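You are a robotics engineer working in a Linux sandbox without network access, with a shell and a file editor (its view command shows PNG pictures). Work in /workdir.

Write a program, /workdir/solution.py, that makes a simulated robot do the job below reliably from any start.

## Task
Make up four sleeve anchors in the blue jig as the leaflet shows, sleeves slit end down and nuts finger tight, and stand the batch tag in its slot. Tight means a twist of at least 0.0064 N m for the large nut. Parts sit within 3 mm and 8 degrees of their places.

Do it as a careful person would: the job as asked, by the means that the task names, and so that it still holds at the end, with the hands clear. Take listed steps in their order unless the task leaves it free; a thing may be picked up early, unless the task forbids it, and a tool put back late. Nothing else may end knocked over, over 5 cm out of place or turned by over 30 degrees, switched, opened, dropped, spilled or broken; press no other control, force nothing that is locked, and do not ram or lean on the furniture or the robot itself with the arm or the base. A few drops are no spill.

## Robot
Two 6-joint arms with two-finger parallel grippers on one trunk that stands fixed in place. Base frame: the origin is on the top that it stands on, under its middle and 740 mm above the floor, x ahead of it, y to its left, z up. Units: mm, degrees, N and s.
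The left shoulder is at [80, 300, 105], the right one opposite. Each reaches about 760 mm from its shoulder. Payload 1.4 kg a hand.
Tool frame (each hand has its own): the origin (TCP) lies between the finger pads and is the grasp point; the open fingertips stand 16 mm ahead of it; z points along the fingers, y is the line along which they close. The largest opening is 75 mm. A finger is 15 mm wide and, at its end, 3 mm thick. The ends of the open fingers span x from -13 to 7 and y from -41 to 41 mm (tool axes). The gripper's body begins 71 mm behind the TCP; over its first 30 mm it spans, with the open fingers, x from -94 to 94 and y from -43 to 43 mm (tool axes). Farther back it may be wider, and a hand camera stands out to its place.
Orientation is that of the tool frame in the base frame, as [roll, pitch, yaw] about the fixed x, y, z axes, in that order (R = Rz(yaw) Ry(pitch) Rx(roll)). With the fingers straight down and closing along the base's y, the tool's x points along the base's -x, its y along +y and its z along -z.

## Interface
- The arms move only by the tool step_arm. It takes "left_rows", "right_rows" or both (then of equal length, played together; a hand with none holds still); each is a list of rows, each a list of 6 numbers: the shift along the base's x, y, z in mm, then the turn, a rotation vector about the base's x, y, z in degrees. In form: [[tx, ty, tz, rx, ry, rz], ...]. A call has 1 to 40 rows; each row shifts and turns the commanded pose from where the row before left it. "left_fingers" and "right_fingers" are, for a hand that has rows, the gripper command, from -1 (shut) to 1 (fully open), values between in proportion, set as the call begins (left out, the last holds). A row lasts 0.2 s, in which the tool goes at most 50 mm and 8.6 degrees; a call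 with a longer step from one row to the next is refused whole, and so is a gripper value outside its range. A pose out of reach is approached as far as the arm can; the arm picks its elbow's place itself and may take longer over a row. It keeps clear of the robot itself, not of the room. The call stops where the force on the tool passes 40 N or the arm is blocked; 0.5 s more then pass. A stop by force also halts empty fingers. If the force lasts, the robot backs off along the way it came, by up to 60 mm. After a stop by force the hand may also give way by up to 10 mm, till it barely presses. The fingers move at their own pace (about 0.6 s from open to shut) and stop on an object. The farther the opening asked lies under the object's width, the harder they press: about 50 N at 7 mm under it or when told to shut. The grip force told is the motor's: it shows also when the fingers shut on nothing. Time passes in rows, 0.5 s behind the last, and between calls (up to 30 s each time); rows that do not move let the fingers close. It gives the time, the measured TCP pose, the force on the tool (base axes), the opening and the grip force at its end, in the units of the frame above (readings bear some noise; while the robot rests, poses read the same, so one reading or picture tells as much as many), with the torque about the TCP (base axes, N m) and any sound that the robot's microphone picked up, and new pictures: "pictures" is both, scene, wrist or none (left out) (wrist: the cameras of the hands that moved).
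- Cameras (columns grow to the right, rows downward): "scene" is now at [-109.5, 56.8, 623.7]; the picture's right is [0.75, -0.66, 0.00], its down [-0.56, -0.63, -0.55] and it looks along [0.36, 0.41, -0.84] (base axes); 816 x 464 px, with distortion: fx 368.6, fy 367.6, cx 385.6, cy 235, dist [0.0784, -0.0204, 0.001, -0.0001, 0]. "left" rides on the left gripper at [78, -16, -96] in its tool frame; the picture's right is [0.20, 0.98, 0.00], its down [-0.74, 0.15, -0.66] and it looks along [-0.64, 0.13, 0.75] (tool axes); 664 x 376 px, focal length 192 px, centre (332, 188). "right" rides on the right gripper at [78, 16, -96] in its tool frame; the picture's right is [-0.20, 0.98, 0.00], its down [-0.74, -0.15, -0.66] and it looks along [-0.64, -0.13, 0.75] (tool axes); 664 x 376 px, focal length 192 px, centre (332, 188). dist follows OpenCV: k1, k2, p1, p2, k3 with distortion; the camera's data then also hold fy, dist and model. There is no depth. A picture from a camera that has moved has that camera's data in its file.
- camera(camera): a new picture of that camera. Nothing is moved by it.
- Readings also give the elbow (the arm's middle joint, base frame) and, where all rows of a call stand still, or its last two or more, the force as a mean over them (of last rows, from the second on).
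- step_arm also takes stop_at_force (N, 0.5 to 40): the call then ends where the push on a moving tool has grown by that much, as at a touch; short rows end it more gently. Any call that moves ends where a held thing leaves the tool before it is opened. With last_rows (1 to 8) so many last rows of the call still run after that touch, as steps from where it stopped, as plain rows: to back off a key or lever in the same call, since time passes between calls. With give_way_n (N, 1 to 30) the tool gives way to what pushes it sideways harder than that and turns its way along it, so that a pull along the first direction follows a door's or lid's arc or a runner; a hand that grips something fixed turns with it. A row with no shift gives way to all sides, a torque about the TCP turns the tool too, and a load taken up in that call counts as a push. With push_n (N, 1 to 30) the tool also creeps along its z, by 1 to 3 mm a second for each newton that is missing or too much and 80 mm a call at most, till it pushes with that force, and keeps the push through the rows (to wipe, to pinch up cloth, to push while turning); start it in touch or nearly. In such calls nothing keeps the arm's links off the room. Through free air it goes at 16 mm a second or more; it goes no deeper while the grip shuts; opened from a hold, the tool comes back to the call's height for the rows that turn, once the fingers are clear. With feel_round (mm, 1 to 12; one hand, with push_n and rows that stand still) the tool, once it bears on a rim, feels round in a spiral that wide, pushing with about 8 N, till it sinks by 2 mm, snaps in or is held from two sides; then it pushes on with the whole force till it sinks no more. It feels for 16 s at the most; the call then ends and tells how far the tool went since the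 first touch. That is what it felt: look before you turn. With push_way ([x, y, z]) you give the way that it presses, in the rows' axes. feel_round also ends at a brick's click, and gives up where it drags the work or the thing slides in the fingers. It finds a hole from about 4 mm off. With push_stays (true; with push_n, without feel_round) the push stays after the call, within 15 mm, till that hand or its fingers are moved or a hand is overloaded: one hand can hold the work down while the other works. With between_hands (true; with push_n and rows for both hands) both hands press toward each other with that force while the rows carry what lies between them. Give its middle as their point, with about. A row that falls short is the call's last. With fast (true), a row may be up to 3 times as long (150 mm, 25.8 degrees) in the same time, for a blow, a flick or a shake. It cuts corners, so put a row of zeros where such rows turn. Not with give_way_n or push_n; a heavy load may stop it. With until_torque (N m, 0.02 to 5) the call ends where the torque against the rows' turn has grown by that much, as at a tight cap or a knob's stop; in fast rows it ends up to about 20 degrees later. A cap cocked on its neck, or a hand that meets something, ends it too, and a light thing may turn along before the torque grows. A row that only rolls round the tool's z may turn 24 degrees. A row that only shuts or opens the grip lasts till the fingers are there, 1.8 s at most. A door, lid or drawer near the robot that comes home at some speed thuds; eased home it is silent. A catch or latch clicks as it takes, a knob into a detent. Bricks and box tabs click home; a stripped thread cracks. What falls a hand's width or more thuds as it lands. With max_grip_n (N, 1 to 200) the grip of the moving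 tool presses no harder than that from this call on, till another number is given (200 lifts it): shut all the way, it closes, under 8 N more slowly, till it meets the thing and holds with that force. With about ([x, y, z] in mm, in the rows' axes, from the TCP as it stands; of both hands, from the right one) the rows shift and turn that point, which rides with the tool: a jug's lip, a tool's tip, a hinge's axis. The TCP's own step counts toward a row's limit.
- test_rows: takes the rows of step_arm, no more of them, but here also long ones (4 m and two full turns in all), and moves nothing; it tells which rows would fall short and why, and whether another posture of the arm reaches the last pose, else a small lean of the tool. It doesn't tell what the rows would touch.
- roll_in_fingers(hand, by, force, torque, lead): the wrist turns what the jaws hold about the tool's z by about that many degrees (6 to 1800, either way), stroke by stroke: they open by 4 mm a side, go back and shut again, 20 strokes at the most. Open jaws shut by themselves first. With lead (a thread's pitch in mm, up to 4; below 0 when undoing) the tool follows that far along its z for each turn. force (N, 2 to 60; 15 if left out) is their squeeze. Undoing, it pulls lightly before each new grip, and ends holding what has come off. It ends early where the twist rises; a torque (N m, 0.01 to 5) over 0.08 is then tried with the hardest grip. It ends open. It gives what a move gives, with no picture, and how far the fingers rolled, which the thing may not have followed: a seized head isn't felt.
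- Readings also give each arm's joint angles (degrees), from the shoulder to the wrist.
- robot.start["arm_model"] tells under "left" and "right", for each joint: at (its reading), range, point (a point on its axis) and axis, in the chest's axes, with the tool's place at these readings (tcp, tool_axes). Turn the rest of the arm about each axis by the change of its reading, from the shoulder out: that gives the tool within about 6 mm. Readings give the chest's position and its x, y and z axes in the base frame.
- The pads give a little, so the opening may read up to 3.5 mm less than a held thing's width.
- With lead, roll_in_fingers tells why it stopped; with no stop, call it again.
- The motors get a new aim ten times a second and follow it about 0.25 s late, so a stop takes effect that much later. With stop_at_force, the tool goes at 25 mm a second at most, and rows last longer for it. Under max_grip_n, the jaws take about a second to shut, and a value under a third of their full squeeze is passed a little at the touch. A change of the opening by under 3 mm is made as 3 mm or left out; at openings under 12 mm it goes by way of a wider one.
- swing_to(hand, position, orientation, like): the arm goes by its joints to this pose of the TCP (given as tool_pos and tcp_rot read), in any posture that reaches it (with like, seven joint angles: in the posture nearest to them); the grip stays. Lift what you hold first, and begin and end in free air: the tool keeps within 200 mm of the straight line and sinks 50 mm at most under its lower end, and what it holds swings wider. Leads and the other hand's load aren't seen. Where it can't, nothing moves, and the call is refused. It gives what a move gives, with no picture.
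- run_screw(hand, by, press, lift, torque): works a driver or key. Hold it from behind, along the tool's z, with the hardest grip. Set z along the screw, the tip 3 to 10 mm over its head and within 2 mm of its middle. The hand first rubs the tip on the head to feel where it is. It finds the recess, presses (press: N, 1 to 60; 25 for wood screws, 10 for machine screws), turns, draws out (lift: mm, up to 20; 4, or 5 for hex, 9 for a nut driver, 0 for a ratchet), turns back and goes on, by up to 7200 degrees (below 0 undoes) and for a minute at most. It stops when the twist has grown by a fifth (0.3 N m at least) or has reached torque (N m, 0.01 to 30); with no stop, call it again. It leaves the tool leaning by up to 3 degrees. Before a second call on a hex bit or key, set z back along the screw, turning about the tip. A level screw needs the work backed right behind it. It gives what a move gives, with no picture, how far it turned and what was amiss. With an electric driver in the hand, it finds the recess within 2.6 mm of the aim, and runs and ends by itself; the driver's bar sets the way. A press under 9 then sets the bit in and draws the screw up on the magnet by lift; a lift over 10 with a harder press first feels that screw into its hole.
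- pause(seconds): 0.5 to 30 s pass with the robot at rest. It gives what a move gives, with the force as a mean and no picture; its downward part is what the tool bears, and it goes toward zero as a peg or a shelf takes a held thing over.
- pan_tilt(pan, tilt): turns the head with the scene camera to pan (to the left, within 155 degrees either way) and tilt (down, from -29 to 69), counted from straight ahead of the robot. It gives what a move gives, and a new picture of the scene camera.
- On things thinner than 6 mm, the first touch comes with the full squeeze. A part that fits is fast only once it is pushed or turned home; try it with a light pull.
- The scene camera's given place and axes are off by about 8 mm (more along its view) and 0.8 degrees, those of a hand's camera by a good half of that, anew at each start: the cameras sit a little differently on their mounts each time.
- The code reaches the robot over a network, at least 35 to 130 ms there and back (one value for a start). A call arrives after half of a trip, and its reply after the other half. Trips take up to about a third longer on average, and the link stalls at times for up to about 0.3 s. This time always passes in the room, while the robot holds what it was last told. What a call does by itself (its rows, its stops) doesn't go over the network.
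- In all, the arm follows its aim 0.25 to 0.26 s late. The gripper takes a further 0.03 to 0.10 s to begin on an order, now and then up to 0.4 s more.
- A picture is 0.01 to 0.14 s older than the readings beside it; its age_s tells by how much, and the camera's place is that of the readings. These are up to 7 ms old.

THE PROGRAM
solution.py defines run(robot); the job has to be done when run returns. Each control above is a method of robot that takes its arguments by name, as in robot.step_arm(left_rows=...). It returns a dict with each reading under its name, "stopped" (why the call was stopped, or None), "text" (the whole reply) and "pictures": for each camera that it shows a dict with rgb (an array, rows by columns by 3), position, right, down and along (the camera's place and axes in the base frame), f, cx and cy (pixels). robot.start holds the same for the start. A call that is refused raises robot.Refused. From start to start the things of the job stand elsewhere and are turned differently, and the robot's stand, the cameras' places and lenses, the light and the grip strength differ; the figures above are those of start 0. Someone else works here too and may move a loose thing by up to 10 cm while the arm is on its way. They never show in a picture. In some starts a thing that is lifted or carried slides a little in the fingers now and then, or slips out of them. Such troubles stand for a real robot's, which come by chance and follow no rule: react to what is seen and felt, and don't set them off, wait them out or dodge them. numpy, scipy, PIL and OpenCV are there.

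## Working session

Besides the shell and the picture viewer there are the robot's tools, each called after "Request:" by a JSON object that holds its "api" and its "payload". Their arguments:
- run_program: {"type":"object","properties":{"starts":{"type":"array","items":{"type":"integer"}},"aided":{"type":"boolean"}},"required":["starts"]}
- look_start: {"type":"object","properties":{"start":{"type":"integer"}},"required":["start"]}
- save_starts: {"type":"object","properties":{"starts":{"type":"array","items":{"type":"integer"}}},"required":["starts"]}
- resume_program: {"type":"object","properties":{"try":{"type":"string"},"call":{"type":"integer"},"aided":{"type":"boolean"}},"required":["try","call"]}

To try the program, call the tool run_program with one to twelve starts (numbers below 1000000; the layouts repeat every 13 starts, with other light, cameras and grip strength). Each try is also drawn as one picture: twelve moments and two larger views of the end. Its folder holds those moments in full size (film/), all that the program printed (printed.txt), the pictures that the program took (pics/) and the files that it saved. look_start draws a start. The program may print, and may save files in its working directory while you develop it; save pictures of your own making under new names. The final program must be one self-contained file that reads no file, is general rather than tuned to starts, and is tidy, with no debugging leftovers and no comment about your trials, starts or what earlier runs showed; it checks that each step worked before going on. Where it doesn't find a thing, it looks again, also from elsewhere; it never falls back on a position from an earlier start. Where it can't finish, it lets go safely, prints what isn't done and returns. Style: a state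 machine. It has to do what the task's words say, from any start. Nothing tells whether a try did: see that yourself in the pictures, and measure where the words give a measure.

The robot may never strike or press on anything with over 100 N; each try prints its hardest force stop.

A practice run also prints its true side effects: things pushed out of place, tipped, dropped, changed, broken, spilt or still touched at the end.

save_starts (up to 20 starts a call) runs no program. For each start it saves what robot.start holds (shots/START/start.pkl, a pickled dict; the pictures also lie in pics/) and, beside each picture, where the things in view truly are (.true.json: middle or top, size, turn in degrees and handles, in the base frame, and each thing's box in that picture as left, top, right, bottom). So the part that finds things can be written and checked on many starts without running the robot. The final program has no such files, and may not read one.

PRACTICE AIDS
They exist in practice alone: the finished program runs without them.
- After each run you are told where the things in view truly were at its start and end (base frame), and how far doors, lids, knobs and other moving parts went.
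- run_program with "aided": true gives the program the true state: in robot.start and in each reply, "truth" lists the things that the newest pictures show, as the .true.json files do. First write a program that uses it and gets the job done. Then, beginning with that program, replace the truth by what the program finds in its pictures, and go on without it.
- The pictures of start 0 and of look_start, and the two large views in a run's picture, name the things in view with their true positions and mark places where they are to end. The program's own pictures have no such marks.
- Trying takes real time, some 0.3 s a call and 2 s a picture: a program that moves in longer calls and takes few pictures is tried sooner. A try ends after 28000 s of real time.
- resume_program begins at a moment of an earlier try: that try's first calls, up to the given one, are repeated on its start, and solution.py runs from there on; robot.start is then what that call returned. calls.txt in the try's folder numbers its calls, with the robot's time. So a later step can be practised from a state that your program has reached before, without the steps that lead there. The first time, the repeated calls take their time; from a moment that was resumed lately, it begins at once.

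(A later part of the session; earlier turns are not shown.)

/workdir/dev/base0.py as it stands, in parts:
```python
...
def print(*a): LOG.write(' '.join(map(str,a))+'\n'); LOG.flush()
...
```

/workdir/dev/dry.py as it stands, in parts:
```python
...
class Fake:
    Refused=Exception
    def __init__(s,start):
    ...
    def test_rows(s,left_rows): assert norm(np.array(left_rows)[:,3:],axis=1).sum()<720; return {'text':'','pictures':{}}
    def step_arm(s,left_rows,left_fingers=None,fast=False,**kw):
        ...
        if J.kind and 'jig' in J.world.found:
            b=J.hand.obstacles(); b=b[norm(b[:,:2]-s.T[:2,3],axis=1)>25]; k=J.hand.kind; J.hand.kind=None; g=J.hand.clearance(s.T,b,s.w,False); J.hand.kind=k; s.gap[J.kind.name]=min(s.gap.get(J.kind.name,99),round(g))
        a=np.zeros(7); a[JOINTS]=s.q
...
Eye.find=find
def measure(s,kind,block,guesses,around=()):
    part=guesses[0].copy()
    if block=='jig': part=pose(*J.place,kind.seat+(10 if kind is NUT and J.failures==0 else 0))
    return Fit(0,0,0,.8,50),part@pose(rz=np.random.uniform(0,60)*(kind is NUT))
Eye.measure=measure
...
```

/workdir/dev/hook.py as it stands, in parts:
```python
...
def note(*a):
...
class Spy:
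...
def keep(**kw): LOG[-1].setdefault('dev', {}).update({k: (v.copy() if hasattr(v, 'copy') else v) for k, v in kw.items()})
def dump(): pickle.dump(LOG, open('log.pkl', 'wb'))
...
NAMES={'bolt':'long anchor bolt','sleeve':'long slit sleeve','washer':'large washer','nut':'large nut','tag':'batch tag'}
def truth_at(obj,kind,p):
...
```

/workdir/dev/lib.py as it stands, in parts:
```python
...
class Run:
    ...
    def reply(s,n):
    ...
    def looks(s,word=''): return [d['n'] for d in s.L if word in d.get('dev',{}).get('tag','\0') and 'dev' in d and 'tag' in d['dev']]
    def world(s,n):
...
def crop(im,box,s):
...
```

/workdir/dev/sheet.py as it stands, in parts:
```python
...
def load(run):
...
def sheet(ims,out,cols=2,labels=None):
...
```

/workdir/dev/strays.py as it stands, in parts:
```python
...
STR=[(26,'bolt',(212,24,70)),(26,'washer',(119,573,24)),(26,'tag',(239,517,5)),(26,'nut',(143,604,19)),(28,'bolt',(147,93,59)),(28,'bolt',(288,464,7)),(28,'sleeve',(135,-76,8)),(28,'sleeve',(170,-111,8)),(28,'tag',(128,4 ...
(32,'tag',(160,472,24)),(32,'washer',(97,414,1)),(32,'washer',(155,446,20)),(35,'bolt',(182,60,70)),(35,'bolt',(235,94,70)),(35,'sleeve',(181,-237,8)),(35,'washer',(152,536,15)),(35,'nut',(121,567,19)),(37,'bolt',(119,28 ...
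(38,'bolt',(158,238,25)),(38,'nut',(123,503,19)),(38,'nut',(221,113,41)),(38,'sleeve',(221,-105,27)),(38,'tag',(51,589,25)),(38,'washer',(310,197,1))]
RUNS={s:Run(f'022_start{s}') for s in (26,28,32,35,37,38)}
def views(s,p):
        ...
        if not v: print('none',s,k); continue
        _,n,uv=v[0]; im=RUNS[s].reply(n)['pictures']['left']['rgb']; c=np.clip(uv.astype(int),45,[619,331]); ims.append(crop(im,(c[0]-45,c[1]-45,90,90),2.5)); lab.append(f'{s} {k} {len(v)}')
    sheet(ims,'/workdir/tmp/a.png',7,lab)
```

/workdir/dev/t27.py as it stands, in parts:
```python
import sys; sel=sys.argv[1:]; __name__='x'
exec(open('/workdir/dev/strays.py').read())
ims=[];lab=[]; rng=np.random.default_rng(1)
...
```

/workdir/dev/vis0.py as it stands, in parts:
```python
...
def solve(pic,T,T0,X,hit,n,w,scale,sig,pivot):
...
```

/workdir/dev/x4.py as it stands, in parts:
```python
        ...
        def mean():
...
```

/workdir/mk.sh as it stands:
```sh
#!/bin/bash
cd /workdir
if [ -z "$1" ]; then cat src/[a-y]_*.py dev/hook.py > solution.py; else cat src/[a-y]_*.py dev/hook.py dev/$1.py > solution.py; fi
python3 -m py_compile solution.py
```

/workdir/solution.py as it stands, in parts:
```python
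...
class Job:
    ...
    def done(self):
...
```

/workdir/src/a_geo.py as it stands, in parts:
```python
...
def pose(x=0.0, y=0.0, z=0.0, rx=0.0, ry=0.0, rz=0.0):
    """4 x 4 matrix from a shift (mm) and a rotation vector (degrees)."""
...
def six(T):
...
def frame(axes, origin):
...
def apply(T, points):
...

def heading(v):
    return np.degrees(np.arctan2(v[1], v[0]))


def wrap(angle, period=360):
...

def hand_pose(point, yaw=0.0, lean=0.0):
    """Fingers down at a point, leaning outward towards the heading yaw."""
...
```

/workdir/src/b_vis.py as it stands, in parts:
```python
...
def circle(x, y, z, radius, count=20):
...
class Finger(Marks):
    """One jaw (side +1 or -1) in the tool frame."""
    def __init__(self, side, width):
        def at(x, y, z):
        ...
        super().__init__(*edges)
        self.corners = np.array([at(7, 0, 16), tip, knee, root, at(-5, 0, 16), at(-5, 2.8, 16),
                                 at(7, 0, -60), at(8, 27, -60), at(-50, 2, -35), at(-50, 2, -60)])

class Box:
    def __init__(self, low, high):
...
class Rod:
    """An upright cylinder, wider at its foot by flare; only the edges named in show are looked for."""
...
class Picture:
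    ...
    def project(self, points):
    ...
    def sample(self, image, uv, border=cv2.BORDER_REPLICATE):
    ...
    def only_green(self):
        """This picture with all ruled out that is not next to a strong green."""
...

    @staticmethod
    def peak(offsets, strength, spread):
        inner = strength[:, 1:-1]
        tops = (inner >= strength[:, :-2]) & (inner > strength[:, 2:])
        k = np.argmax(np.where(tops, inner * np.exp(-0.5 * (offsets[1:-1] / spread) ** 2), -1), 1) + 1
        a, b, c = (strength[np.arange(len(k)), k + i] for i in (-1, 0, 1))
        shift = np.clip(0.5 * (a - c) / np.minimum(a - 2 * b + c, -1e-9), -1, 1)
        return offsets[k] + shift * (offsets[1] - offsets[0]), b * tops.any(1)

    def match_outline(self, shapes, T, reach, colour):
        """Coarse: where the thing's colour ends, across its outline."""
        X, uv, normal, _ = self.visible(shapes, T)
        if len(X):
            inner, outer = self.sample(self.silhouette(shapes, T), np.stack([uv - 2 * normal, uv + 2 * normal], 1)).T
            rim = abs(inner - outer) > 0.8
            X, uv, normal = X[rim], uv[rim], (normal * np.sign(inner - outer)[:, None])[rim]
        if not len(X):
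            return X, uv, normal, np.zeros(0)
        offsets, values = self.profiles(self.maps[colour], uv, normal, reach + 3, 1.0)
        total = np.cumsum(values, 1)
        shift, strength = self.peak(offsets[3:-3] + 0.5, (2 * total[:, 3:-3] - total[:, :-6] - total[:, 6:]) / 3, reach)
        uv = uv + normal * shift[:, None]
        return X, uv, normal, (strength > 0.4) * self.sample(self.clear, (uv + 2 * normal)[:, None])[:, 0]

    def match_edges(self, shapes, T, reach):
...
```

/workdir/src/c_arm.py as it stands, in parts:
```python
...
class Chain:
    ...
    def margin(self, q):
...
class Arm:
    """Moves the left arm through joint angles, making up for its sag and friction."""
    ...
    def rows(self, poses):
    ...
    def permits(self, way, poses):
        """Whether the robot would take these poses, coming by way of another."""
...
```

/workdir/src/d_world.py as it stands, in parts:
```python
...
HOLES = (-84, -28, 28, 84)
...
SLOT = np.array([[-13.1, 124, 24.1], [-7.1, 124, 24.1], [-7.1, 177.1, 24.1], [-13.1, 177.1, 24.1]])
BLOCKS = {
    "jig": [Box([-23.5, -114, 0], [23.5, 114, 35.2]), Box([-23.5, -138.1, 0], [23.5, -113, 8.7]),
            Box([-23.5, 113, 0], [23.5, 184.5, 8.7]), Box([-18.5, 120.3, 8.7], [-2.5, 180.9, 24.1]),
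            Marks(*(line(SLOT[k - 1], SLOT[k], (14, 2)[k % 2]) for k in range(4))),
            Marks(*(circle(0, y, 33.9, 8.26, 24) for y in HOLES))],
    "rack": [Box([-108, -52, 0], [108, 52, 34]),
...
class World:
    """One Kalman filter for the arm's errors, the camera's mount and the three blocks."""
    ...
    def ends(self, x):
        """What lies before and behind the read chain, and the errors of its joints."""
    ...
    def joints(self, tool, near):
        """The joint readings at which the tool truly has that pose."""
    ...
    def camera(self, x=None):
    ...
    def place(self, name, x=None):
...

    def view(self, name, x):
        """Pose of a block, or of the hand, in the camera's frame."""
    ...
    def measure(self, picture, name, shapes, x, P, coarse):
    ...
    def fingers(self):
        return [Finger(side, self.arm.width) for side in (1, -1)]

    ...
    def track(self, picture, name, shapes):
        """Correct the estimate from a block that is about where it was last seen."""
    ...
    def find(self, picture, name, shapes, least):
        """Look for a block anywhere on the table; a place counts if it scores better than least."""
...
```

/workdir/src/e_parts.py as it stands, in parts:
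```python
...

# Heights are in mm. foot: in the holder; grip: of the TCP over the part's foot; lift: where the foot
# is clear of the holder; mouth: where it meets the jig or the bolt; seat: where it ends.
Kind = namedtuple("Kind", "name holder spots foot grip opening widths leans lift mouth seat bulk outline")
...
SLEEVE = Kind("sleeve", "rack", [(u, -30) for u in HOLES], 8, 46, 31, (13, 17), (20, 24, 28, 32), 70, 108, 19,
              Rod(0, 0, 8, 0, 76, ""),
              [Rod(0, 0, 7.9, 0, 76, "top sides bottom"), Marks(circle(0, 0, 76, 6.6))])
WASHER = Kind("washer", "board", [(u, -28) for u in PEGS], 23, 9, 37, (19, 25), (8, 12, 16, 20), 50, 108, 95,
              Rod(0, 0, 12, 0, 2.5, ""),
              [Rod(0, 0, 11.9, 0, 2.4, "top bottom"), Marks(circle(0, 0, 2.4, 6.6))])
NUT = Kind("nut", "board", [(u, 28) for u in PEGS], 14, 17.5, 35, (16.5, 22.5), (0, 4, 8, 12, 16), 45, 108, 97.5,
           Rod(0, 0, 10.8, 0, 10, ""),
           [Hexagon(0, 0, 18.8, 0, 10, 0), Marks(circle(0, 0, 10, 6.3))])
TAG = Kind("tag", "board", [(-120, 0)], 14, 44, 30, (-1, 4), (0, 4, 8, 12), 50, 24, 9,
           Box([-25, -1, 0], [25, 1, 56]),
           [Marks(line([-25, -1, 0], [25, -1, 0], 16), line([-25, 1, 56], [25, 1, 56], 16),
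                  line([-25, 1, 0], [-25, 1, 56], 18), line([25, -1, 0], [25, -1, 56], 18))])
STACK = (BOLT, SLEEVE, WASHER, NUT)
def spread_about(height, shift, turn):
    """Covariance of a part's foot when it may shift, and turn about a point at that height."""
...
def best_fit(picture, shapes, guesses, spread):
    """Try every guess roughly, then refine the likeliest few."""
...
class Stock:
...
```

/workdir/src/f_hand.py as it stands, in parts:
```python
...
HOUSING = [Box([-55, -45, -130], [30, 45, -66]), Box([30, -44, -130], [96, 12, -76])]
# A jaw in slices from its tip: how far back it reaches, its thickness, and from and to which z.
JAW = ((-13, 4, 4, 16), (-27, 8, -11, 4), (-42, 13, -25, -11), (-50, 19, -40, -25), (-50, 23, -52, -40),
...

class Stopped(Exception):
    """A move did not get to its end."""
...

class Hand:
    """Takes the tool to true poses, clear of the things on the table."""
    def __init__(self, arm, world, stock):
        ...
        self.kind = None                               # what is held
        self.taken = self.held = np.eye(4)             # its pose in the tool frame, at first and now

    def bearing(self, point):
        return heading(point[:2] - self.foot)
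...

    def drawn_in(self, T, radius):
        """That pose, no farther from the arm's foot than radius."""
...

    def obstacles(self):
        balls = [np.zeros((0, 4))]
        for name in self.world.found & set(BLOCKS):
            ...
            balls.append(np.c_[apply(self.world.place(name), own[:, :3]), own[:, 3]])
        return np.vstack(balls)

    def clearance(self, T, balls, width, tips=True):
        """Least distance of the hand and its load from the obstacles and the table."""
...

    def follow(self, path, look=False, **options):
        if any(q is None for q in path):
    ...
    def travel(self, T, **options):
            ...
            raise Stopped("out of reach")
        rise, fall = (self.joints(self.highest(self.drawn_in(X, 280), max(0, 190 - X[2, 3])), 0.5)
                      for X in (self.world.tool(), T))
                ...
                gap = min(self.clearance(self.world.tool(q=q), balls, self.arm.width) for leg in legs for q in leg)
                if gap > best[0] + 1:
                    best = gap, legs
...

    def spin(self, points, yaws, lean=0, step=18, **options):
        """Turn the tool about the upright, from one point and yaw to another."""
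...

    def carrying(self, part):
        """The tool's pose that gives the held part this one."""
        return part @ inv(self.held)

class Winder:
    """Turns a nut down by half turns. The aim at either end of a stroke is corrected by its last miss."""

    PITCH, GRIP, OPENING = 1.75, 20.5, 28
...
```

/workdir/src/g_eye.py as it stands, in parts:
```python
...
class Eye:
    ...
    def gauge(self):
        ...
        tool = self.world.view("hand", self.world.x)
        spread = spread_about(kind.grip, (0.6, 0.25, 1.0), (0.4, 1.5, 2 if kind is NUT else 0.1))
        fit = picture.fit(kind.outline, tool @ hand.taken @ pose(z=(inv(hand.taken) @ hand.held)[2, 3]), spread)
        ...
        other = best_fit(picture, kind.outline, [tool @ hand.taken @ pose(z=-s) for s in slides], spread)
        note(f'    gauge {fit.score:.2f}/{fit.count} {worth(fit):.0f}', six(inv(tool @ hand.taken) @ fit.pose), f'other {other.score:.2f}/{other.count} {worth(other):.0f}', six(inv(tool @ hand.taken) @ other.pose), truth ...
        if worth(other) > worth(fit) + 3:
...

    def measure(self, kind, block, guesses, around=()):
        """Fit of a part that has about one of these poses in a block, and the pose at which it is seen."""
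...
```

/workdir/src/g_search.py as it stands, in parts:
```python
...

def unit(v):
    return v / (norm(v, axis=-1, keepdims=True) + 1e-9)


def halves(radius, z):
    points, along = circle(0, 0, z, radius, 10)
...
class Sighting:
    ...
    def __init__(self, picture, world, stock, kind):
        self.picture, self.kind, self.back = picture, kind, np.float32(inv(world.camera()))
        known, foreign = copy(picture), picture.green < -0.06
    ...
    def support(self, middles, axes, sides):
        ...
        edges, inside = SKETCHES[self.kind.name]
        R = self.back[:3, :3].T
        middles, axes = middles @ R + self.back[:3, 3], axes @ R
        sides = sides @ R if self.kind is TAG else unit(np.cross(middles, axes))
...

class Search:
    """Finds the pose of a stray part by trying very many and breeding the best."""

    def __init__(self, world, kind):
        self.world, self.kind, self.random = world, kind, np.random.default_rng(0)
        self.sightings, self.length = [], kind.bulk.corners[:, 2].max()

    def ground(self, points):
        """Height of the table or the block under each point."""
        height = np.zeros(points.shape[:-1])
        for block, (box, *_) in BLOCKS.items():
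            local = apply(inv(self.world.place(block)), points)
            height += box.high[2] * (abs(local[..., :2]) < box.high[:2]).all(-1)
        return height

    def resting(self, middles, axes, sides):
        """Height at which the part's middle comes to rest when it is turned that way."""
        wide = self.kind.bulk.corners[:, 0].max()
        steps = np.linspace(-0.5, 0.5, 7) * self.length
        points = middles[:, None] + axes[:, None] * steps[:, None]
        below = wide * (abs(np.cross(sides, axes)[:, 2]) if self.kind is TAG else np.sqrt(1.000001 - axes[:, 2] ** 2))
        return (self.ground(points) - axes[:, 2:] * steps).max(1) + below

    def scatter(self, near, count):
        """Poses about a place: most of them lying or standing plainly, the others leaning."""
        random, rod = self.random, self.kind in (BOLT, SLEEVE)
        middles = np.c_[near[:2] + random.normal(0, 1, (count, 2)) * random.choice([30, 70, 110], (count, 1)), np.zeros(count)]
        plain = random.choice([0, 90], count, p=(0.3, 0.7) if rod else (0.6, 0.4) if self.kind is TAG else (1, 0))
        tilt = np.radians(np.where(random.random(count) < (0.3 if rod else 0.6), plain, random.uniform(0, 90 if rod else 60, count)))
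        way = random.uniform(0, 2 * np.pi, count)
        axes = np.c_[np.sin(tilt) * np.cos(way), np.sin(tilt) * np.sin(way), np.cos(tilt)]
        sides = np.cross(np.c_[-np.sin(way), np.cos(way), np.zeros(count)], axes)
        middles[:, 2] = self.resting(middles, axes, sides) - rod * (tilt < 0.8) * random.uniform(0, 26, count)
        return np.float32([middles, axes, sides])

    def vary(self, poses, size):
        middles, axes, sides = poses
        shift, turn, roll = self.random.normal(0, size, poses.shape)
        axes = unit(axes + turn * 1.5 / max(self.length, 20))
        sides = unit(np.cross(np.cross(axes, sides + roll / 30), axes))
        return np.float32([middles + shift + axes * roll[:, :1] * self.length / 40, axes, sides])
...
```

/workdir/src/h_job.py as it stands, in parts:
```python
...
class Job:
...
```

View /workdir/start0/pics/000_scene.png

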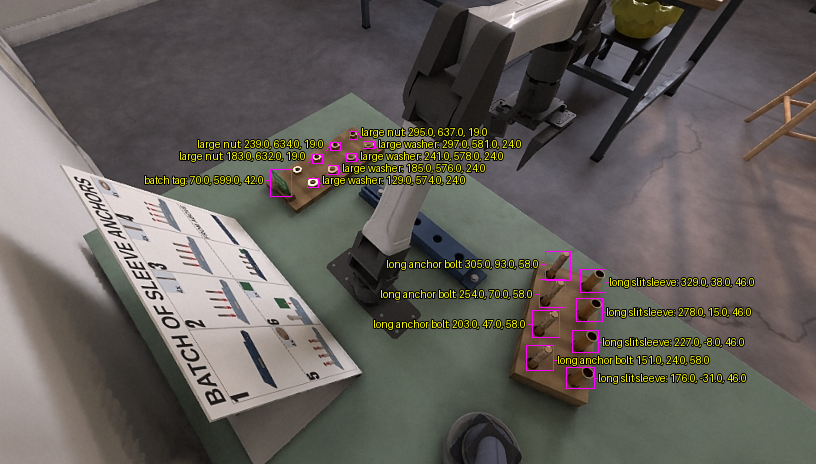

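```bash
cd /workdir && cat > dev/x9.py <<'E'

def run(robot):
    robot=Spy(robot); J=Job(robot); hand=J.hand
    try:
        J.survey(); hand.travel(hand.polar(280,0,150,10),left_fingers=30/37.5-1)
        jig=J.world.place('jig'); slot=SLOT.mean(0)[:2]; print('r',hand.radius(apply(jig,[*slot,0])),J.arm.chain.low,J.arm.chain.high)
        for side in (90,-90):
            for lean in (-45,-30,-15,0,15,30,45):
                out=[]
                for off,grip in ((0,44),(15,44),(-15,44),(0,60)):
                    T=jig@pose(*slot,9,rz=side)@hand_pose([off,0,grip],0,lean)
                    q=hand.joints(T,-99); m=J.arm.chain.margin(q)
                    room=next((r for r in (15,10,5,0,-5,-10,-20) if m>3 and hand.allows([pose(z=30)@T,T],r)),None)
                    out.append(f'{m:.0f}:{room}')
                print(side,lean,out,q)
        T=jig@pose(*slot,9,rz=90)@hand_pose([0,0,44],0,0)
        print(robot.test_rows(left_rows=J.arm.rows([T]))['text'])
    finally: dump()
E
./mk.sh x9; grep -n -B3 -A12 "DROPPED" runs/019_start4/dev.txt | cut -c1-230 | head -30; grep -n -B14 -m1 "BAD WIDTH" runs/021_start24/dev.txt | cut -c1-170
python3 - <<'E'
import pickle
L=pickle.load(open('/workdir/runs/021_start24/log.pkl','rb'))
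for d in L:
    if 452<=d['n']<=468 and 'truth' in d['reply']: print(d['n'],d['reply']['time'],d.get('dev',{}).get('tag'),[t['centre'] for t in d['reply']['truth'] if 'nut' in t['name'] and t['centre'][2]<30])
E
```

```text
308-LIFT sleeve (0, 28) t 235.30
309-      . 128 [ 133.84 -121.4    77.66] F [ 0.2  0.6 -2.1] w 14.80  
310-      . 129 [ 134.34 -121.76  172.18] F [-0.8  1.6 -1.5] w 0.00 stopped in row 6 (left hand): the held thing left the tool; the commanded pose is now the measured one 
311:DROPPED time: 238.7
312-left_tool_pos: [132.8, -132.3, 178.6]
313-left_tcp_rot: [-177.0, 23.1, 102.4]
314-left_ft_force: [-0.8, 1.6, -1.5]
315-left_wrist_torque: [-0.01, -0.05, 0.04]
316-left_gripper_width: 0.0
317-left_finger_force: 38.1
318-left_joint angles: [79.4, 28.1, 0.0, 57.5, 71.2, 87.8, 1.7]
319-left_elbow: [86.9, 158.0, 338.0]
320-right_tool_pos: [396.1, -295.7, 115.0]
321-right_tcp_rot: [179.7, -1.1, -179.9]
322-right_ft_force: [0.7, 0.0, -0.4]
323-right_wrist_torque: [-0.03, 0.01, -0.02]
1023-    travel legs 1 gap 21.34
1024-      . 462 [117.32 693.    56.4 ] F [-0.3 -4.4 -1. ] w 35.30  
1025-  [462] nut above: h96 board 91/89 shift [ 0.17  0.19 -0.47]
1026-    nut yaw 39.99 0.65 [-61.9   28.27  14.19] 39
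1027-    grip lean 0 turn 0.67 r 397.66 gap 15.07
1028-    travel legs 1 gap 20.89
1029-      . 464 [113.94 692.43  55.5 ] F [ 0.  -2.6  0.6] w 35.30  
1030-  [464] nut above: h96 board 90/82 shift [ 0.14  0.06 -0.44]
1031-TAKE nut (0, 84) t 706.20
1032-      . 465 [114.75 694.63  35.41] F [-1.4 -0.9  1.6] w 35.30  
1033-      . 466 [115.42 693.97  31.84] F [0.1 0.4 1.2] w 35.30  
1034-      . 467 [115.42 693.87  31.84] F [-0.5  0.7  1.1] w 35.30  
1035-  [467] nut around: h88 board 83/71 shift [-0.01 -0.06 -0.02]
1036-      . 468 [114.34 694.22  31.46] F [-0.1  4.2  1.9] w 0.00  
1037:    BAD WIDTH 0.00
452 683.5 None [[281.0, 639.0, 19.0]]
453 684.3 None [[281.0, 639.0, 19.0]]
454 685.0 None [[281.0, 639.0, 19.0]]
455 685.8 None [[281.0, 639.0, 19.0]]
456 688.6 None [[281.0, 639.0, 19.0]]
457 689.4 None [[281.0, 639.0, 19.0]]
458 690.7 None [[281.0, 639.0, 19.0]]
459 692.1 nut check [[281.0, 639.0, 19.0]]
460 701.0 nut watch [[281.0, 639.0, 19.0]]Traceback (most recent call last):
  File "<stdin>", line 4, in <module>
KeyError: 'time'
```

Request:
{"api": "run_program", "payload": {"starts": [17], "aided": true}}

```text
start 17: the program ran to its end; ended at 52 s after 266 calls; force stops 0; side effects: none; picture: runs/023_start17/film.png
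truly, at the start (base frame, mm): long anchor bolt middle [317.0, -90.0, 58.0], turned 81.0 degrees; long slit sleeve middle [308.0, -149.0, 46.0], turned 91.0 degrees; large washer middle [293.0, 465.0, 24.0], turned 89.0 degrees; long anchor bolt middle [262.0, -81.0, 58.0], turned 81.0 degrees; long slit sleeve middle [252.0, -140.0, 46.0], turned 56.0 degrees; large washer middle [237.0, 467.0, 24.0], turned 89.0 degrees; long anchor bolt middle [207.0, -71.0, 58.0], turned 81.0 degrees; long slit sleeve middle [197.0, -131.0, 46.0], turned 116.0 degrees; large washer middle [181.0, 468.0, 24.0], turned 89.0 degrees; long anchor bolt middle [152.0, -62.0, 58.0], turned 81.0 degrees; long slit sleeve middle [142.0, -122.0, 46.0], turned 81.0 degrees; large washer middle [125.0, 469.0, 24.0], turned 89.0 degrees; batch tag middle [68.0, 499.0, 42.0], turned 89.0 degrees; large nut middle [294.0, 521.0, 19.0], turned 89.0 degrees; large nut middle [238.0, 523.0, 19.0], turned 102.0 degrees; large nut middle [182.0, 524.0, 19.0], turned 115.0 degrees
truly, at the end (base frame, mm): long anchor bolt middle [317.0, -90.0, 58.0], turned 81.0 degrees; long slit sleeve middle [308.0, -149.0, 46.0], turned 91.0 degrees; large washer middle [293.0, 465.0, 24.0], turned 89.0 degrees; long anchor bolt middle [262.0, -81.0, 58.0], turned 81.0 degrees; long slit sleeve middle [252.0, -140.0, 46.0], turned 56.0 degrees; long anchor bolt middle [207.0, -71.0, 58.0], turned 81.0 degrees; long slit sleeve middle [197.0, -131.0, 46.0], turned 116.0 degrees; long anchor bolt middle [152.0, -62.0, 58.0], turned 81.0 degrees; long slit sleeve middle [142.0, -122.0, 46.0], turned 81.0 degrees; large washer middle [125.0, 469.0, 24.0], turned 89.0 degrees; batch tag middle [68.0, 499.0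, 42.0], turned 89.0 degrees; large nut middle [182.0, 524.0, 19.0], turned 115.0 degrees; large nut middle [126.0, 525.0, 19.0], turned 128.0 degrees; drilled bolt holder middle [230.0, -106.0, 17.0], turned 81.0 degrees; red box middle [165.0, -430.0, 21.0], turned -176.0 degrees; nut and washer holder middle [188.0, 496.0, 14.0], turned 89.0 degrees
r 81.74886712853971 [-148.  -88.    2.  -88.    2. -112.] [173. 118. 175.  88. 178. 112.]
90 -45 ['16:None', '15:0', '16:None', '11:None'] [-63.85   1.14 140.34  76.94  69.84  22.07]
90 -30 ['17:None', '17:None', '16:None', '12:None'] [-59.17 -14.77 141.87  75.82  73.42  30.37]
90 -15 ['17:None', '18:None', '16:None', '13:None'] [-50.54 -29.74 142.96  75.13  79.09  41.55]
90 0 ['16:None', '18:None', '15:None', '13:None'] [-34.6  -41.93 143.59  75.23  88.78  58.43]
90 15 ['13:None', '16:None', '11:None', '10:None'] [ -7.91 -46.85 143.67  78.31 103.65  84.86]
90 30 ['-6:None', '5:None', '-15:None', '-6:None'] [ 21.8  -39.95 143.48  86.15 116.13 117.93]
90 45 ['-33:None', '-26:None', '-37:None', '-33:None'] [ 41.75 -25.51 143.66  93.1  119.89 144.6 ]
-90 -45 ['17:None', '16:None', '17:None', '12:None'] [ 58.04  -2.93 144.38  76.24 109.84 -21.  ]
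-90 -30 ['16:None', '17:None', '16:None', '12:None'] [ 52.18 -19.42 145.    76.32 105.97 -30.94]
-90 -15 ['16:None', '17:None', '15:None', '12:None'] [ 41.15 -34.13 144.95  76.47  99.65 -44.82]
-90 0 ['14:None', '16:None', '13:None', '11:None'] [ 21.04 -44.41 144.35  77.14  88.68 -65.94]
-90 15 ['10:None', '12:None', '6:None', '7:None'] [ -8.54 -45.2  143.26  80.97  73.9  -95.78]
-90 30 ['-14:None', '-5:None', '-21:None', '-14:None'] [ -34.83  -35.27  142.1    87.89   64.25 -125.66]
-90 45 ['-35:None', '-30:None', '-38:None', '-35:None'] [ -50.53  -20.46  141.13   93.41   61.43 -146.77]
left hand would fall short: row 1 (row 1: the arm would meet the robot's body; short by 28.0 mm and 11.0 degrees; no clear posture reaches the last pose from here; it does with the tool turned by [-22.0, 21.0, 0.0] degrees about the base axes)
```

```bash
cd /workdir && cat > dev/x9.py <<'E'

def run(robot):
    robot=Spy(robot); J=Job(robot); hand=J.hand
    try:
        J.survey(); hand.travel(hand.polar(280,0,150,10),left_fingers=0/37.5-1)
        jig=J.world.place('jig'); slot=SLOT.mean(0)[:2]; print('r',hand.radius(apply(jig,[*slot,0])),apply(jig,[*slot,0]),heading(jig[:2,0]))
        way=hand.polar(280,0,150,10)
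        def least(f):
            lo,hi=50,140
            for _ in range(5):
                m=(lo+hi)/2
                if J.arm.permits(way,[f(m)]): hi=m
                else: lo=m
            return round(hi)
        for w in (2,14):
            hand.set_fingers(w)
            for lean in (15,0,-20,-30,-40,-50,-60,-75):
                print(w,lean,[least(lambda m: pose(60+m,310,9,rz=90)@hand_pose([off,0,grip],0,lean)) for off,grip in ((0,44),(20,44),(20,54),(28,58))[:4 if w==2 else 2]])
        hand.set_fingers(56)
        print('edge',[least(lambda m: pose(60+m,310,9)@hand_pose([0,0,44],0,lean)) for lean in (0,-10,-20,-30)])
    finally: dump()
E
./mk.sh x9; grep -h "inspect" runs/021_start*/dev.txt runs/018*/dev.txt | grep -E ", 3[5-9]\.0\]" | cut -c1-160
python3 - <<'E'
exec(open('/workdir/dev/lib.py').read())
R=Run('021_start24')
for d in R.L:
    if 460<=d['n']<=472 and d['reply'].get('truth'): print(d['n'],d.get('dev',{}).get('tag'),[t['centre'] for t in d['reply']['truth'] if 'nut' in t['name'] and t['centre'][2]<30])
R=Run('023_start17'); W,pic,d=R.world(R.looks()[-1]); hand=Hand(R.arm,W,Stock())
for r in (170,200,260,320,380):
    print(r,[(l,round(R.arm.chain.margin(hand.joints(hand.polar(r,80,z,l),-99)))) for z in (58,110) for l in (0,-15,-30,-45)])
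E
grep -E "grip lean" runs/021_start*/dev.txt | awk -F: '{a[$1]=$2} END{for(k in a)print k,a[k]}'
```

```text
    inspect 0.88/45 [  0.13  -0.35  -1.94  -0.5    1.04 -89.98] ('TRUTH', [206.0, 460.0, 36.0], 90.0, 0)
    inspect 0.87/46 [ -0.02  -0.13  -0.59   0.32  -0.01 -90.07] ('TRUTH', [205.0, 360.0, 36.0], 90.0, 0)
    inspect 0.86/46 [ -0.03  -0.07  -0.46  -0.     0.07 -90.01] ('TRUTH', [206.0, 360.0, 36.0], 90.0, 0)
    inspect 0.84/46 [ -0.16  -0.39  -0.6    1.08  -0.4  -89.87] ('TRUTH', [204.0, 460.0, 36.0], 90.0, 0)
    inspect 0.90/47 [ -0.06  -0.26  -0.5    0.16  -0.22 -89.96] ('TRUTH', [205.0, 460.0, 36.0], 90.0, 0)
    inspect 0.84/45 [ -0.35  -0.27  -0.67   2.11  -1.68 -89.85] ('TRUTH', [204.0, 360.0, 36.0], 90.0, 3)
    inspect 0.89/46 [ -0.11  -0.28  -0.56   0.66  -0.29 -89.86] ('TRUTH', [205.0, 460.0, 36.0], 90.0, 0)
460 nut watch [[281.0, 639.0, 19.0]]
461 None [[281.0, 639.0, 19.0]]
462 nut above [[281.0, 639.0, 19.0]]
463 None [[281.0, 639.0, 19.0]]
464 nut above [[281.0, 639.0, 19.0]]
465 None [[281.0, 639.0, 19.0]]
466 None [[281.0, 639.0, 19.0]]
467 nut around [[281.0, 639.0, 19.0]]
468 None [[282.0, 639.0, 19.0]]
469 None [[282.0, 639.0, 19.0]]
470 None [[282.0, 639.0, 19.0]]
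471 nut watch [[282.0, 639.0, 19.0]]
472 None [[282.0, 639.0, 19.0]]
170 [(0, 29), (-15, 20), (-30, 11), (-45, 1), (0, 17), (-15, 8), (-30, -1), (-45, -9)]
200 [(0, 30), (-15, 19), (-30, 8), (-45, -2), (0, 18), (-15, 7), (-30, -3), (-45, -12)]
260 [(0, 30), (-15, 15), (-30, 1), (-45, -12), (0, 18), (-15, 4), (-30, -9), (-45, -22)]
runs/021_start23/dev.txt     grip lean 0 turn 34.50 r 301.23 gap 55.00
runs/021_start22/dev.txt     grip lean 0 turn 43.08 r 235.25 gap 55.00
runs/021_start21/dev.txt     grip lean 0 turn -41.87 r 309.88 gap 55.00
runs/021_start19/dev.txt     grip lean 0 turn -13.52 r 196.63 gap 55.00
runs/021_start17/dev.txt     grip lean 0 turn -3.43 r 201.68 gap 55.00
runs/021_start25/dev.txt     grip lean 0 turn 41.02 r 179.59 gap 55.00
runs/021_start16/dev.txt     grip lean 0 turn 1.05 r 301.55 gap 55.00
runs/021_start24/dev.txt     grip lean 0 turn 6.47 r 395.82 gap 14.18Traceback (most recent call last):
  File "<stdin>", line 7, in <module>
OverflowError: cannot convert float infinity to integer
```

Request:
{"api": "run_program", "payload": {"starts": [17], "aided": true}}

```text
start 17: the program ran to its end; ended at 54 s after 272 calls; force stops 0; side effects: none; picture: runs/024_start17/film.png
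truly, at the start (base frame, mm): long anchor bolt middle [317.0, -90.0, 58.0], turned 81.0 degrees; long slit sleeve middle [308.0, -149.0, 46.0], turned 91.0 degrees; large washer middle [293.0, 465.0, 24.0], turned 89.0 degrees; long anchor bolt middle [262.0, -81.0, 58.0], turned 81.0 degrees; long slit sleeve middle [252.0, -140.0, 46.0], turned 56.0 degrees; large washer middle [237.0, 467.0, 24.0], turned 89.0 degrees; long anchor bolt middle [207.0, -71.0, 58.0], turned 81.0 degrees; long slit sleeve middle [197.0, -131.0, 46.0], turned 116.0 degrees; large washer middle [181.0, 468.0, 24.0], turned 89.0 degrees; long anchor bolt middle [152.0, -62.0, 58.0], turned 81.0 degrees; long slit sleeve middle [142.0, -122.0, 46.0], turned 81.0 degrees; large washer middle [125.0, 469.0, 24.0], turned 89.0 degrees; batch tag middle [68.0, 499.0, 42.0], turned 89.0 degrees; large nut middle [294.0, 521.0, 19.0], turned 89.0 degrees; large nut middle [238.0, 523.0, 19.0], turned 102.0 degrees; large nut middle [182.0, 524.0, 19.0], turned 115.0 degrees
truly, at the end (base frame, mm): long anchor bolt middle [317.0, -90.0, 58.0], turned 81.0 degrees; long slit sleeve middle [308.0, -149.0, 46.0], turned 91.0 degrees; large washer middle [293.0, 465.0, 24.0], turned 89.0 degrees; long anchor bolt middle [262.0, -81.0, 58.0], turned 81.0 degrees; long slit sleeve middle [252.0, -140.0, 46.0], turned 56.0 degrees; long anchor bolt middle [207.0, -71.0, 58.0], turned 81.0 degrees; long slit sleeve middle [197.0, -131.0, 46.0], turned 116.0 degrees; long anchor bolt middle [152.0, -62.0, 58.0], turned 81.0 degrees; long slit sleeve middle [142.0, -122.0, 46.0], turned 81.0 degrees; large washer middle [125.0, 469.0, 24.0], turned 89.0 degrees; batch tag middle [68.0, 499.0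, 42.0], turned 89.0 degrees; large nut middle [182.0, 524.0, 19.0], turned 115.0 degrees; large nut middle [126.0, 525.0, 19.0], turned 128.0 degrees; drilled bolt holder middle [230.0, -106.0, 17.0], turned 81.0 degrees; red box middle [165.0, -430.0, 21.0], turned -176.0 degrees; nut and washer holder middle [188.0, 496.0, 14.0], turned 89.0 degrees
r 81.6697864182939 [140.92 312.31   0.  ] 1.0930408744081113
2 15 [106, 106, 98, 92]
2 0 [103, 95, 87, 81]
2 -20 [95, 75, 72, 67]
2 -30 [87, 67, 67, 61]
2 -40 [75, 58, 61, 53]
2 -50 [67, 58, 56, 53]
2 -60 [67, 58, 58, 56]
2 -75 [75, 61, 58, 140]
14 15 [106, 106]
14 0 [103, 95]
14 -20 [95, 81]
14 -30 [87, 72]
14 -40 [81, 64]
14 -50 [72, 64]
14 -60 [70, 64]
14 -75 [75, 67]
edge [140, 129, 109, 95]
```

```bash
cd /workdir && cat > dev/t28.py <<'E'
__name__='x'
exec(open('/workdir/dev/strays.py').read())
ims=[];lab=[]
for s,k,p in STR:
    if k=='sleeve' and p[2]<30 or (s,k,p[2])==(28,'bolt',7):
        for _,n,uv in views(s,p)[:3]:
            im=RUNS[s].reply(n)['pictures']['left']['rgb']; c=np.clip(uv.astype(int),40,[624,336]); ims.append(crop(im,(c[0]-40,c[1]-40,80,80),3)); lab.append(f'{s} {k} {n}')
R=Run('021_start22')
for n in R.looks('sleeve lifted')[:4]:
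    ims.append(crop(R.reply(n)['pictures']['left']['rgb'],(272,110,120,120),2)); lab.append('held')
sheet(ims,'/workdir/tmp/a.png',6,lab)
E
python3 dev/t28.py
```

```text
(no output)
```

View /workdir/tmp/a.png

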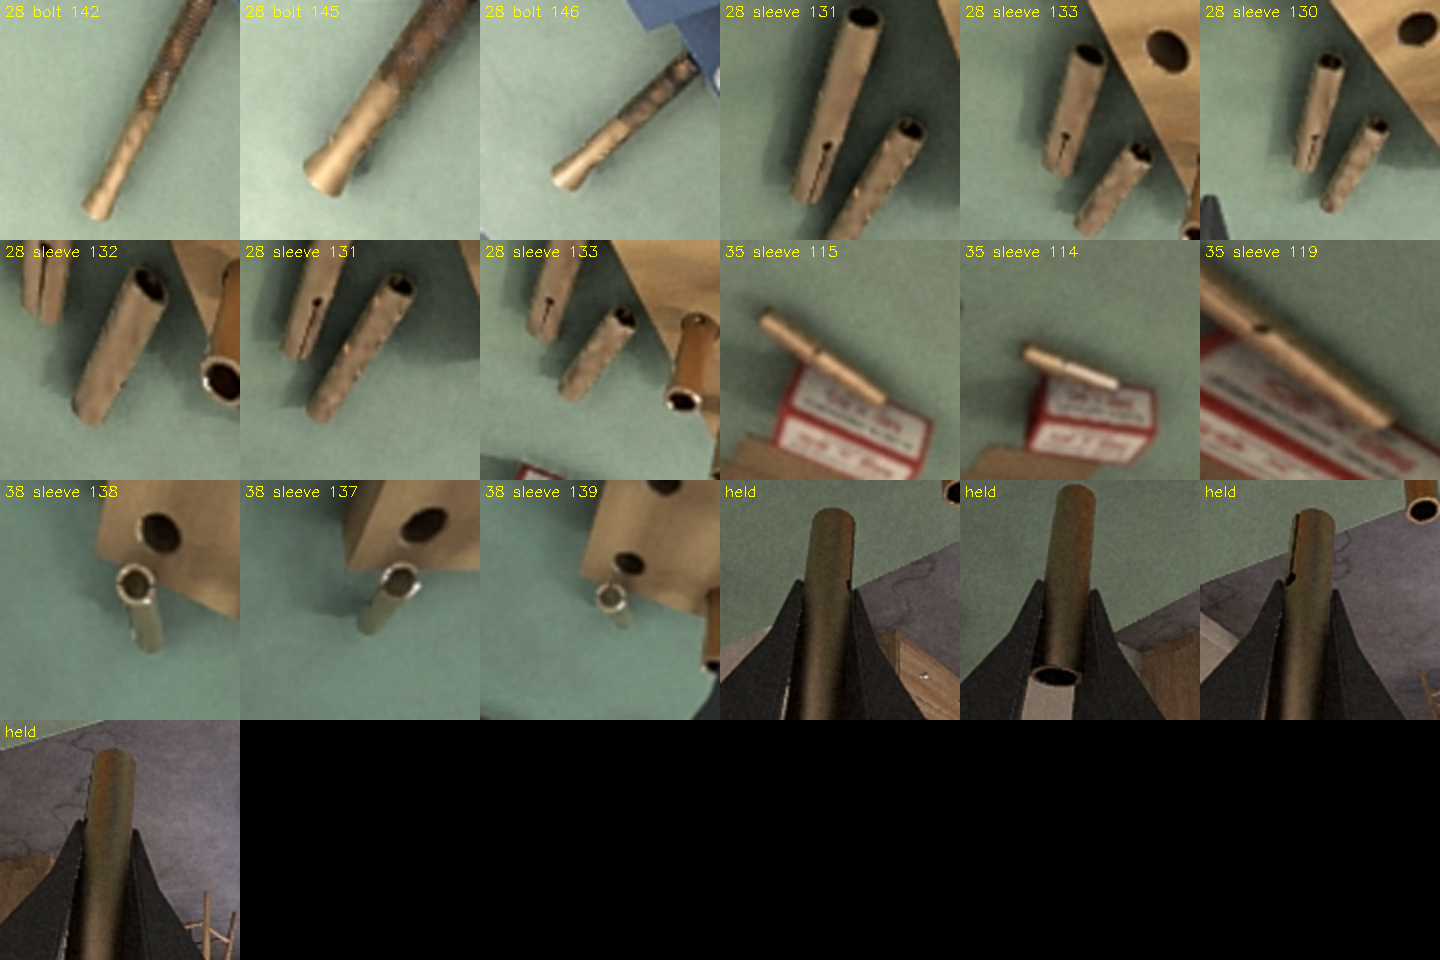

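```bash
cd /workdir && cp -r src tmp/src_before_recovery && python3 - <<'E'
import re
def sub(f,a,b,c=1):
    s=open(f).read(); assert s.count(a)>=1,(f,a); assert c==0 or s.count(a)==c,(f,a,s.count(a)); open(f,'w').write(s.replace(a,b))
def between(f,a,b,new):
    s=open(f).read(); i=s.index(a); j=s.index(b,i) if b else len(s); open(f,'w').write(s[:i]+new+s[j:])

sub('src/a_geo.py','''def heading(v):''','''def unit(v):
    return v / (norm(v, axis=-1, keepdims=True) + 1e-9)


def heading(v):''')
sub('src/a_geo.py','''def hand_pose(''','''def tilt(T):
    """Angle between a pose's z axis and the upright."""
    return np.degrees(np.arccos(np.clip(T[2, 2], -1, 1)))


def facing(T, way):
    """That pose turned about its z axis till its x axis points that way as nearly as it can."""
    side = unit(np.cross(T[:3, 2], way))
    return frame([np.cross(side, T[:3, 2]), side, T[:3, 2]], T[:3, 3])


def hand_pose(''')

between('src/b_vis.py','''        self.corners = np.array([at(7, 0, 16), tip''','''class Box:''','''        self.corners = np.array([at(7, 0, 16), tip, knee, root, at(-5, 0, 16), at(-5, 2.8, 16), at(7, 0, -60),
                                 at(8, 27, -60), at(-17, 6, 2), at(-29, 8, -11), at(-41, 13, -25), at(-50, 2, -35),
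                                 at(-50, 17, -35), at(-50, 2, -60)])
        self.side, self.width = side, width

    def distance(self, points):
        x, y, z = points.T
        y = self.side * y - self.width / 2
        beyond = np.c_[np.max([x - 8, -50 - x, 0.66 * (z - 16) - 0.75 * (x + 6)], 0),
                       np.maximum(-y, y - np.interp(z, (-60, -38, -11, 16), (27, 19, 8, 3))), np.maximum(z - 16, -66 - z)]
        return norm(np.maximum(beyond, 0), axis=1) + np.minimum(beyond.max(1), 0)


''')

sub('src/d_world.py','''    def view(self, name, x):''','''    def ground(self, points):
        """Height of the table or the block under each point."""
        height = np.zeros(points.shape[:-1])
        for name in self.found & set(BLOCKS):
            x, y, _ = np.moveaxis(apply(inv(self.place(name)), points), -1, 0)
            for box in (shape for shape in BLOCKS[name] if isinstance(shape, Box)):
                over = (x >= box.low[0]) & (x <= box.high[0]) & (y >= box.low[1]) & (y <= box.high[1])
                height[over] = np.maximum(height[over], box.high[2])
        return height

    def view(self, name, x):''')

f='src/e_parts.py'
between(f,'# Heights are in mm.','BOLT = ','''class Kind(namedtuple("Kind", "name holder spots foot grip opening widths leans lift mouth seat bulk outline")):
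    """A sort of part. Heights are in mm. foot: in the holder; grip: of the TCP over the part's foot; lift: where
    the foot is clear of the holder; mouth: where it meets the jig or the bolt; seat: where it ends."""

    @property
    def length(self):
        return self.bulk.corners[:, 2].max()

    @property
    def rod(self):
        return self.length > 70

    def holds(self, astray):
        """Ways to hold it, the handiest first: the TCP's place ahead of and over its foot, and the hand's lean."""
        leans = self.leans
        if astray:
            leans = leans + (12, 0, 45, 52, 60, -15, -30, -45, -52, -60) if self.rod else (0, 4, 8, 12, 16, 20)
        corners = ((20, 52), (28, 58)) if self.name == "tag" else ()
        return [(0, self.grip, lean) for lean in leans] + [(*at, lean) for at in corners for lean in (-20, -10, 0)]


''')
sub(f,'''14, 44, 30, (-1, 4), (0, 4, 8, 12), 50, 24, 9,''','''14, 44, 16, (-1, 4), (0, 4, 8, 12), 40, 24, 9,''')
sub(f,'''Rod(0, 0, 10.8, 0, 10, ""),''','''Rod(0, 0, 10.8, 0, 10, ""),''')

f='src/f_hand.py'
between(f,"# A jaw in slices","class Stopped","\n\n")
sub(f,'''        self.taken = self.held = np.eye(4)             # its pose in the tool frame, at first and now
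''','''        self.taken = self.held = np.eye(4)             # its pose in the tool frame, at first and now
        self.doubt = None                              # covariance of the first
''')
sub(f,'''    def drawn_in(self''','''    def aloft(self, T):
        """A pose high over that one, tipped outward as far as the arm needs it."""
        T = self.drawn_in(T, 280)
        around = np.cross(unit(np.r_[T[:2, 3] - self.foot, 0]), [0, 0, 1])
        options = (frame((pose(0, 0, 0, *around * tip) @ T)[:3, :3].T, [*T[:2, 3], 190]) for tip in range(0, 80, 10))
        return next((X for X in options if self.joints(X, 2.5) is not None), T)

    def drawn_in(self''')
between(f,'''    def clearance(self''','''    def follow(self''','''    @staticmethod
    def gap(solids, T, balls):
        """Least distance of solids in the frame T from the balls."""
        balls = balls[norm(balls[:, :2] - T[:2, 3], axis=1) < 200]
        points = apply(inv(T), balls[:, :3])
        return min((solid.distance(points) - balls[:, 3]).min(initial=99) for solid in solids)

    def headroom(self, solids, T):
        """Least height of solids in the frame T over what lies under them."""
        corners = apply(T, np.vstack([solid.corners for solid in solids]))
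        return (corners[:, 2] - self.world.ground(corners)).min()

    def clearance(self, T, balls):
        """Least distance of the hand and its load from the obstacles and the table."""
        groups = [(HOUSING + self.world.fingers(), T)] + ([([self.kind.bulk], T @ self.held)] if self.kind else [])
        return min(min(self.gap(solids, X, balls), self.headroom(solids, X)) for solids, X in groups)

    def fits_in(self, T, width, balls, margin):
        """Whether the open hand has room at this pose. The jaws may be down on the ground."""
        standing = balls[(balls[:, 3] > 0) | (balls[:, 2] > self.world.ground(balls[:, :3]) + 25)]
        return self.gap(jaws(width), T, standing) > margin and self.gap(jaws(width), T, balls) > 0 \\
            and min(self.gap(HOUSING, T, balls), self.headroom(HOUSING, T)) > 6

''')
sub(f,'''    def obstacles(self):
        balls =''','''    def obstacles(self, but=(0, 0), within=0):
        """What stands on the table as rows of x, y, z and a radius, but for what is near a point."""
        balls =''')
sub(f,'''        return np.vstack(balls)
''','''        balls = np.vstack(balls)
        return balls[norm(balls[:, :2] - but[:2], axis=1) >= within]
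''')
between(f,'''        rise, fall = (self.joints(self.highest(self.drawn_in''','''                if gap > best''','''        ends, balls, best = (self.world.tool(), T), self.obstacles(), (-np.inf, None)
        rise, fall = (self.joints(self.highest(self.drawn_in(X, 280), max(0, 190 - X[2, 3])), 0.5) for X in ends)
        up, down = (self.joints(self.aloft(X), 0.5) for X in ends)
        for route in ([goal], [fall, goal], [rise, goal], [rise, fall, goal], [up, goal], [down, goal],
                      [rise, up, down, fall, goal]):
            if all(q is not None for q in route):
                legs = [self.arm.between(a, b) for a, b in zip([self.arm.q, *route], route)]
                gap = min(self.clearance(self.world.tool(q=q), balls) for leg in legs for q in leg)
''')
sub(f,'''    def spin(self, points''','''    def rise(self, height=142):
        """Go straight up to a height that clears the anchors, or as far as the arm can."""
        tool = self.world.tool()
        if tool[2, 3] < height - 3:
            self.slide(self.highest(tool, height - tool[2, 3]), step=10, free=False)

    def spin(self, points''')
sub('src/b_vis.py','''class Box:''','''def jaws(width):
    return [Finger(side, width) for side in (1, -1)]


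class Box:''')
sub('src/d_world.py','''[Finger(side, self.arm.width) for side in (1, -1)]''','''jaws(self.arm.width)''')

f='src/g_eye.py'
between(f,'''        spread = spread_about(kind.grip, (0.6''','''        note(f'    gauge''','''        fit = picture.fit(kind.outline, tool @ hand.taken @ pose(z=(inv(hand.taken) @ hand.held)[2, 3]), hand.doubt)
        slides = np.arange(-4 * hand.doubt[2, 2] ** 0.5, kind.length + 16 - inv(hand.taken)[2, 3], 2)
        other = best_fit(picture, kind.outline, [tool @ hand.taken @ pose(z=-s) for s in slides], hand.doubt)
''')
between(f,'''    def measure(self, kind''',None,'''    def measure(self, kind, block, guesses, around=(), shift=0.7):
        """Fit of a part that has about one of these poses in a block, and the pose at which it is seen."""
        picture = self.bare.only_green() if kind is TAG else self.bare
        view = self.world.view(block, self.world.x)
        turn = {"nut": (0.4, 0.4, 2), "tag": (2, 2, 1)}.get(kind.name, (0.4, 0.4, 0.1))
        fit = best_fit(picture, [*kind.outline, *around], [view @ guess for guess in guesses],
                       spread_about(0, (shift, shift, 0.6), turn))
        return fit, inv(view) @ fit.pose

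    def sighting(self, kind):
        """The newest picture, made ready for seeking a part in it."""
        self.look(None, 'sight')
        for block in BLOCKS:
            self.world.track(self.picture, block, self.stock.shapes(block))
        keep(x=self.world.x, P=self.world.P)  # dev
        return Sighting(self.picture, self.world, self.stock, kind)
''')

f='src/g_search.py'
between(f,'def unit(v)','def halves','')
between(f,'class Search:',None,'''class Search:
    """Finds the pose of a stray part by trying very many and breeding the best."""

    def __init__(self, world, kind, near):
        self.world, self.kind, self.near, self.random = world, kind, near, np.random.default_rng(0)
        self.sightings, self.ruled_out = [], []

    def resting(self, middles, axes, sides):
        """Height at which the part's middle comes to rest when it is turned that way."""
        wide = self.kind.bulk.corners[:, 0].max()
        steps = np.linspace(-0.5, 0.5, 7 if self.kind.length > 50 else 2) * self.kind.length
        points = middles[:, None] + axes[:, None] * steps[:, None]
        below = wide * (abs(np.cross(sides, axes)[:, 2]) if self.kind is TAG else np.sqrt(1.000001 - axes[:, 2] ** 2))
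        return (self.world.ground(points) - axes[:, 2:] * steps).max(1) + below

    def scatter(self, near, ranges, count):
        """Poses about a place: most of them lying or standing plainly, the others leaning."""
        random, rod = self.random, self.kind.rod
        middles = np.c_[near[:2] + random.normal(0, 1, (count, 2)) * random.choice(ranges, (count, 1)), np.zeros(count)]
        plain = random.choice([0, 90], count, p=(0.3, 0.7) if rod else (0.6, 0.4) if self.kind is TAG else (1, 0))
        lean = np.radians(np.where(random.random(count) < 0.5, plain, random.uniform(0, 90 if rod else 45, count)))
        way = random.uniform(0, 2 * np.pi, count)
        axes = np.c_[np.sin(lean) * np.cos(way), np.sin(lean) * np.sin(way), np.cos(lean)]
        sides = np.cross(np.c_[-np.sin(way), np.cos(way), np.zeros(count)], axes)
        middles[:, 2] = self.resting(middles, axes, sides) - rod * (lean < 0.8) * random.uniform(0, 26, count)
        return np.float32([middles, axes, sides])

    def vary(self, poses, size):
        middles, axes, sides = poses
        shift, turn, roll = self.random.normal(0, size, poses.shape)
        axes = unit(axes + turn * 1.5 / max(self.kind.length, 20))
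        sides = unit(np.cross(np.cross(axes, sides + roll / 30), axes))
        return np.float32([middles + shift + axes * roll[:, :1] * self.kind.length / 40, axes, sides])

    def scores(self, poses, sightings):
        """Mean support in the pictures, less a toll for floating, sinking in and leaning."""
        total = np.zeros(poses.shape[1])
        for k in range(0, len(total), 10000):
            total[k:k + 10000] = sum(sighting.support(*poses[:, k:k + 10000]) for sighting in sightings)
        afloat, upright = poses[0, :, 2] - self.resting(*poses), abs(poses[1, :, 2])
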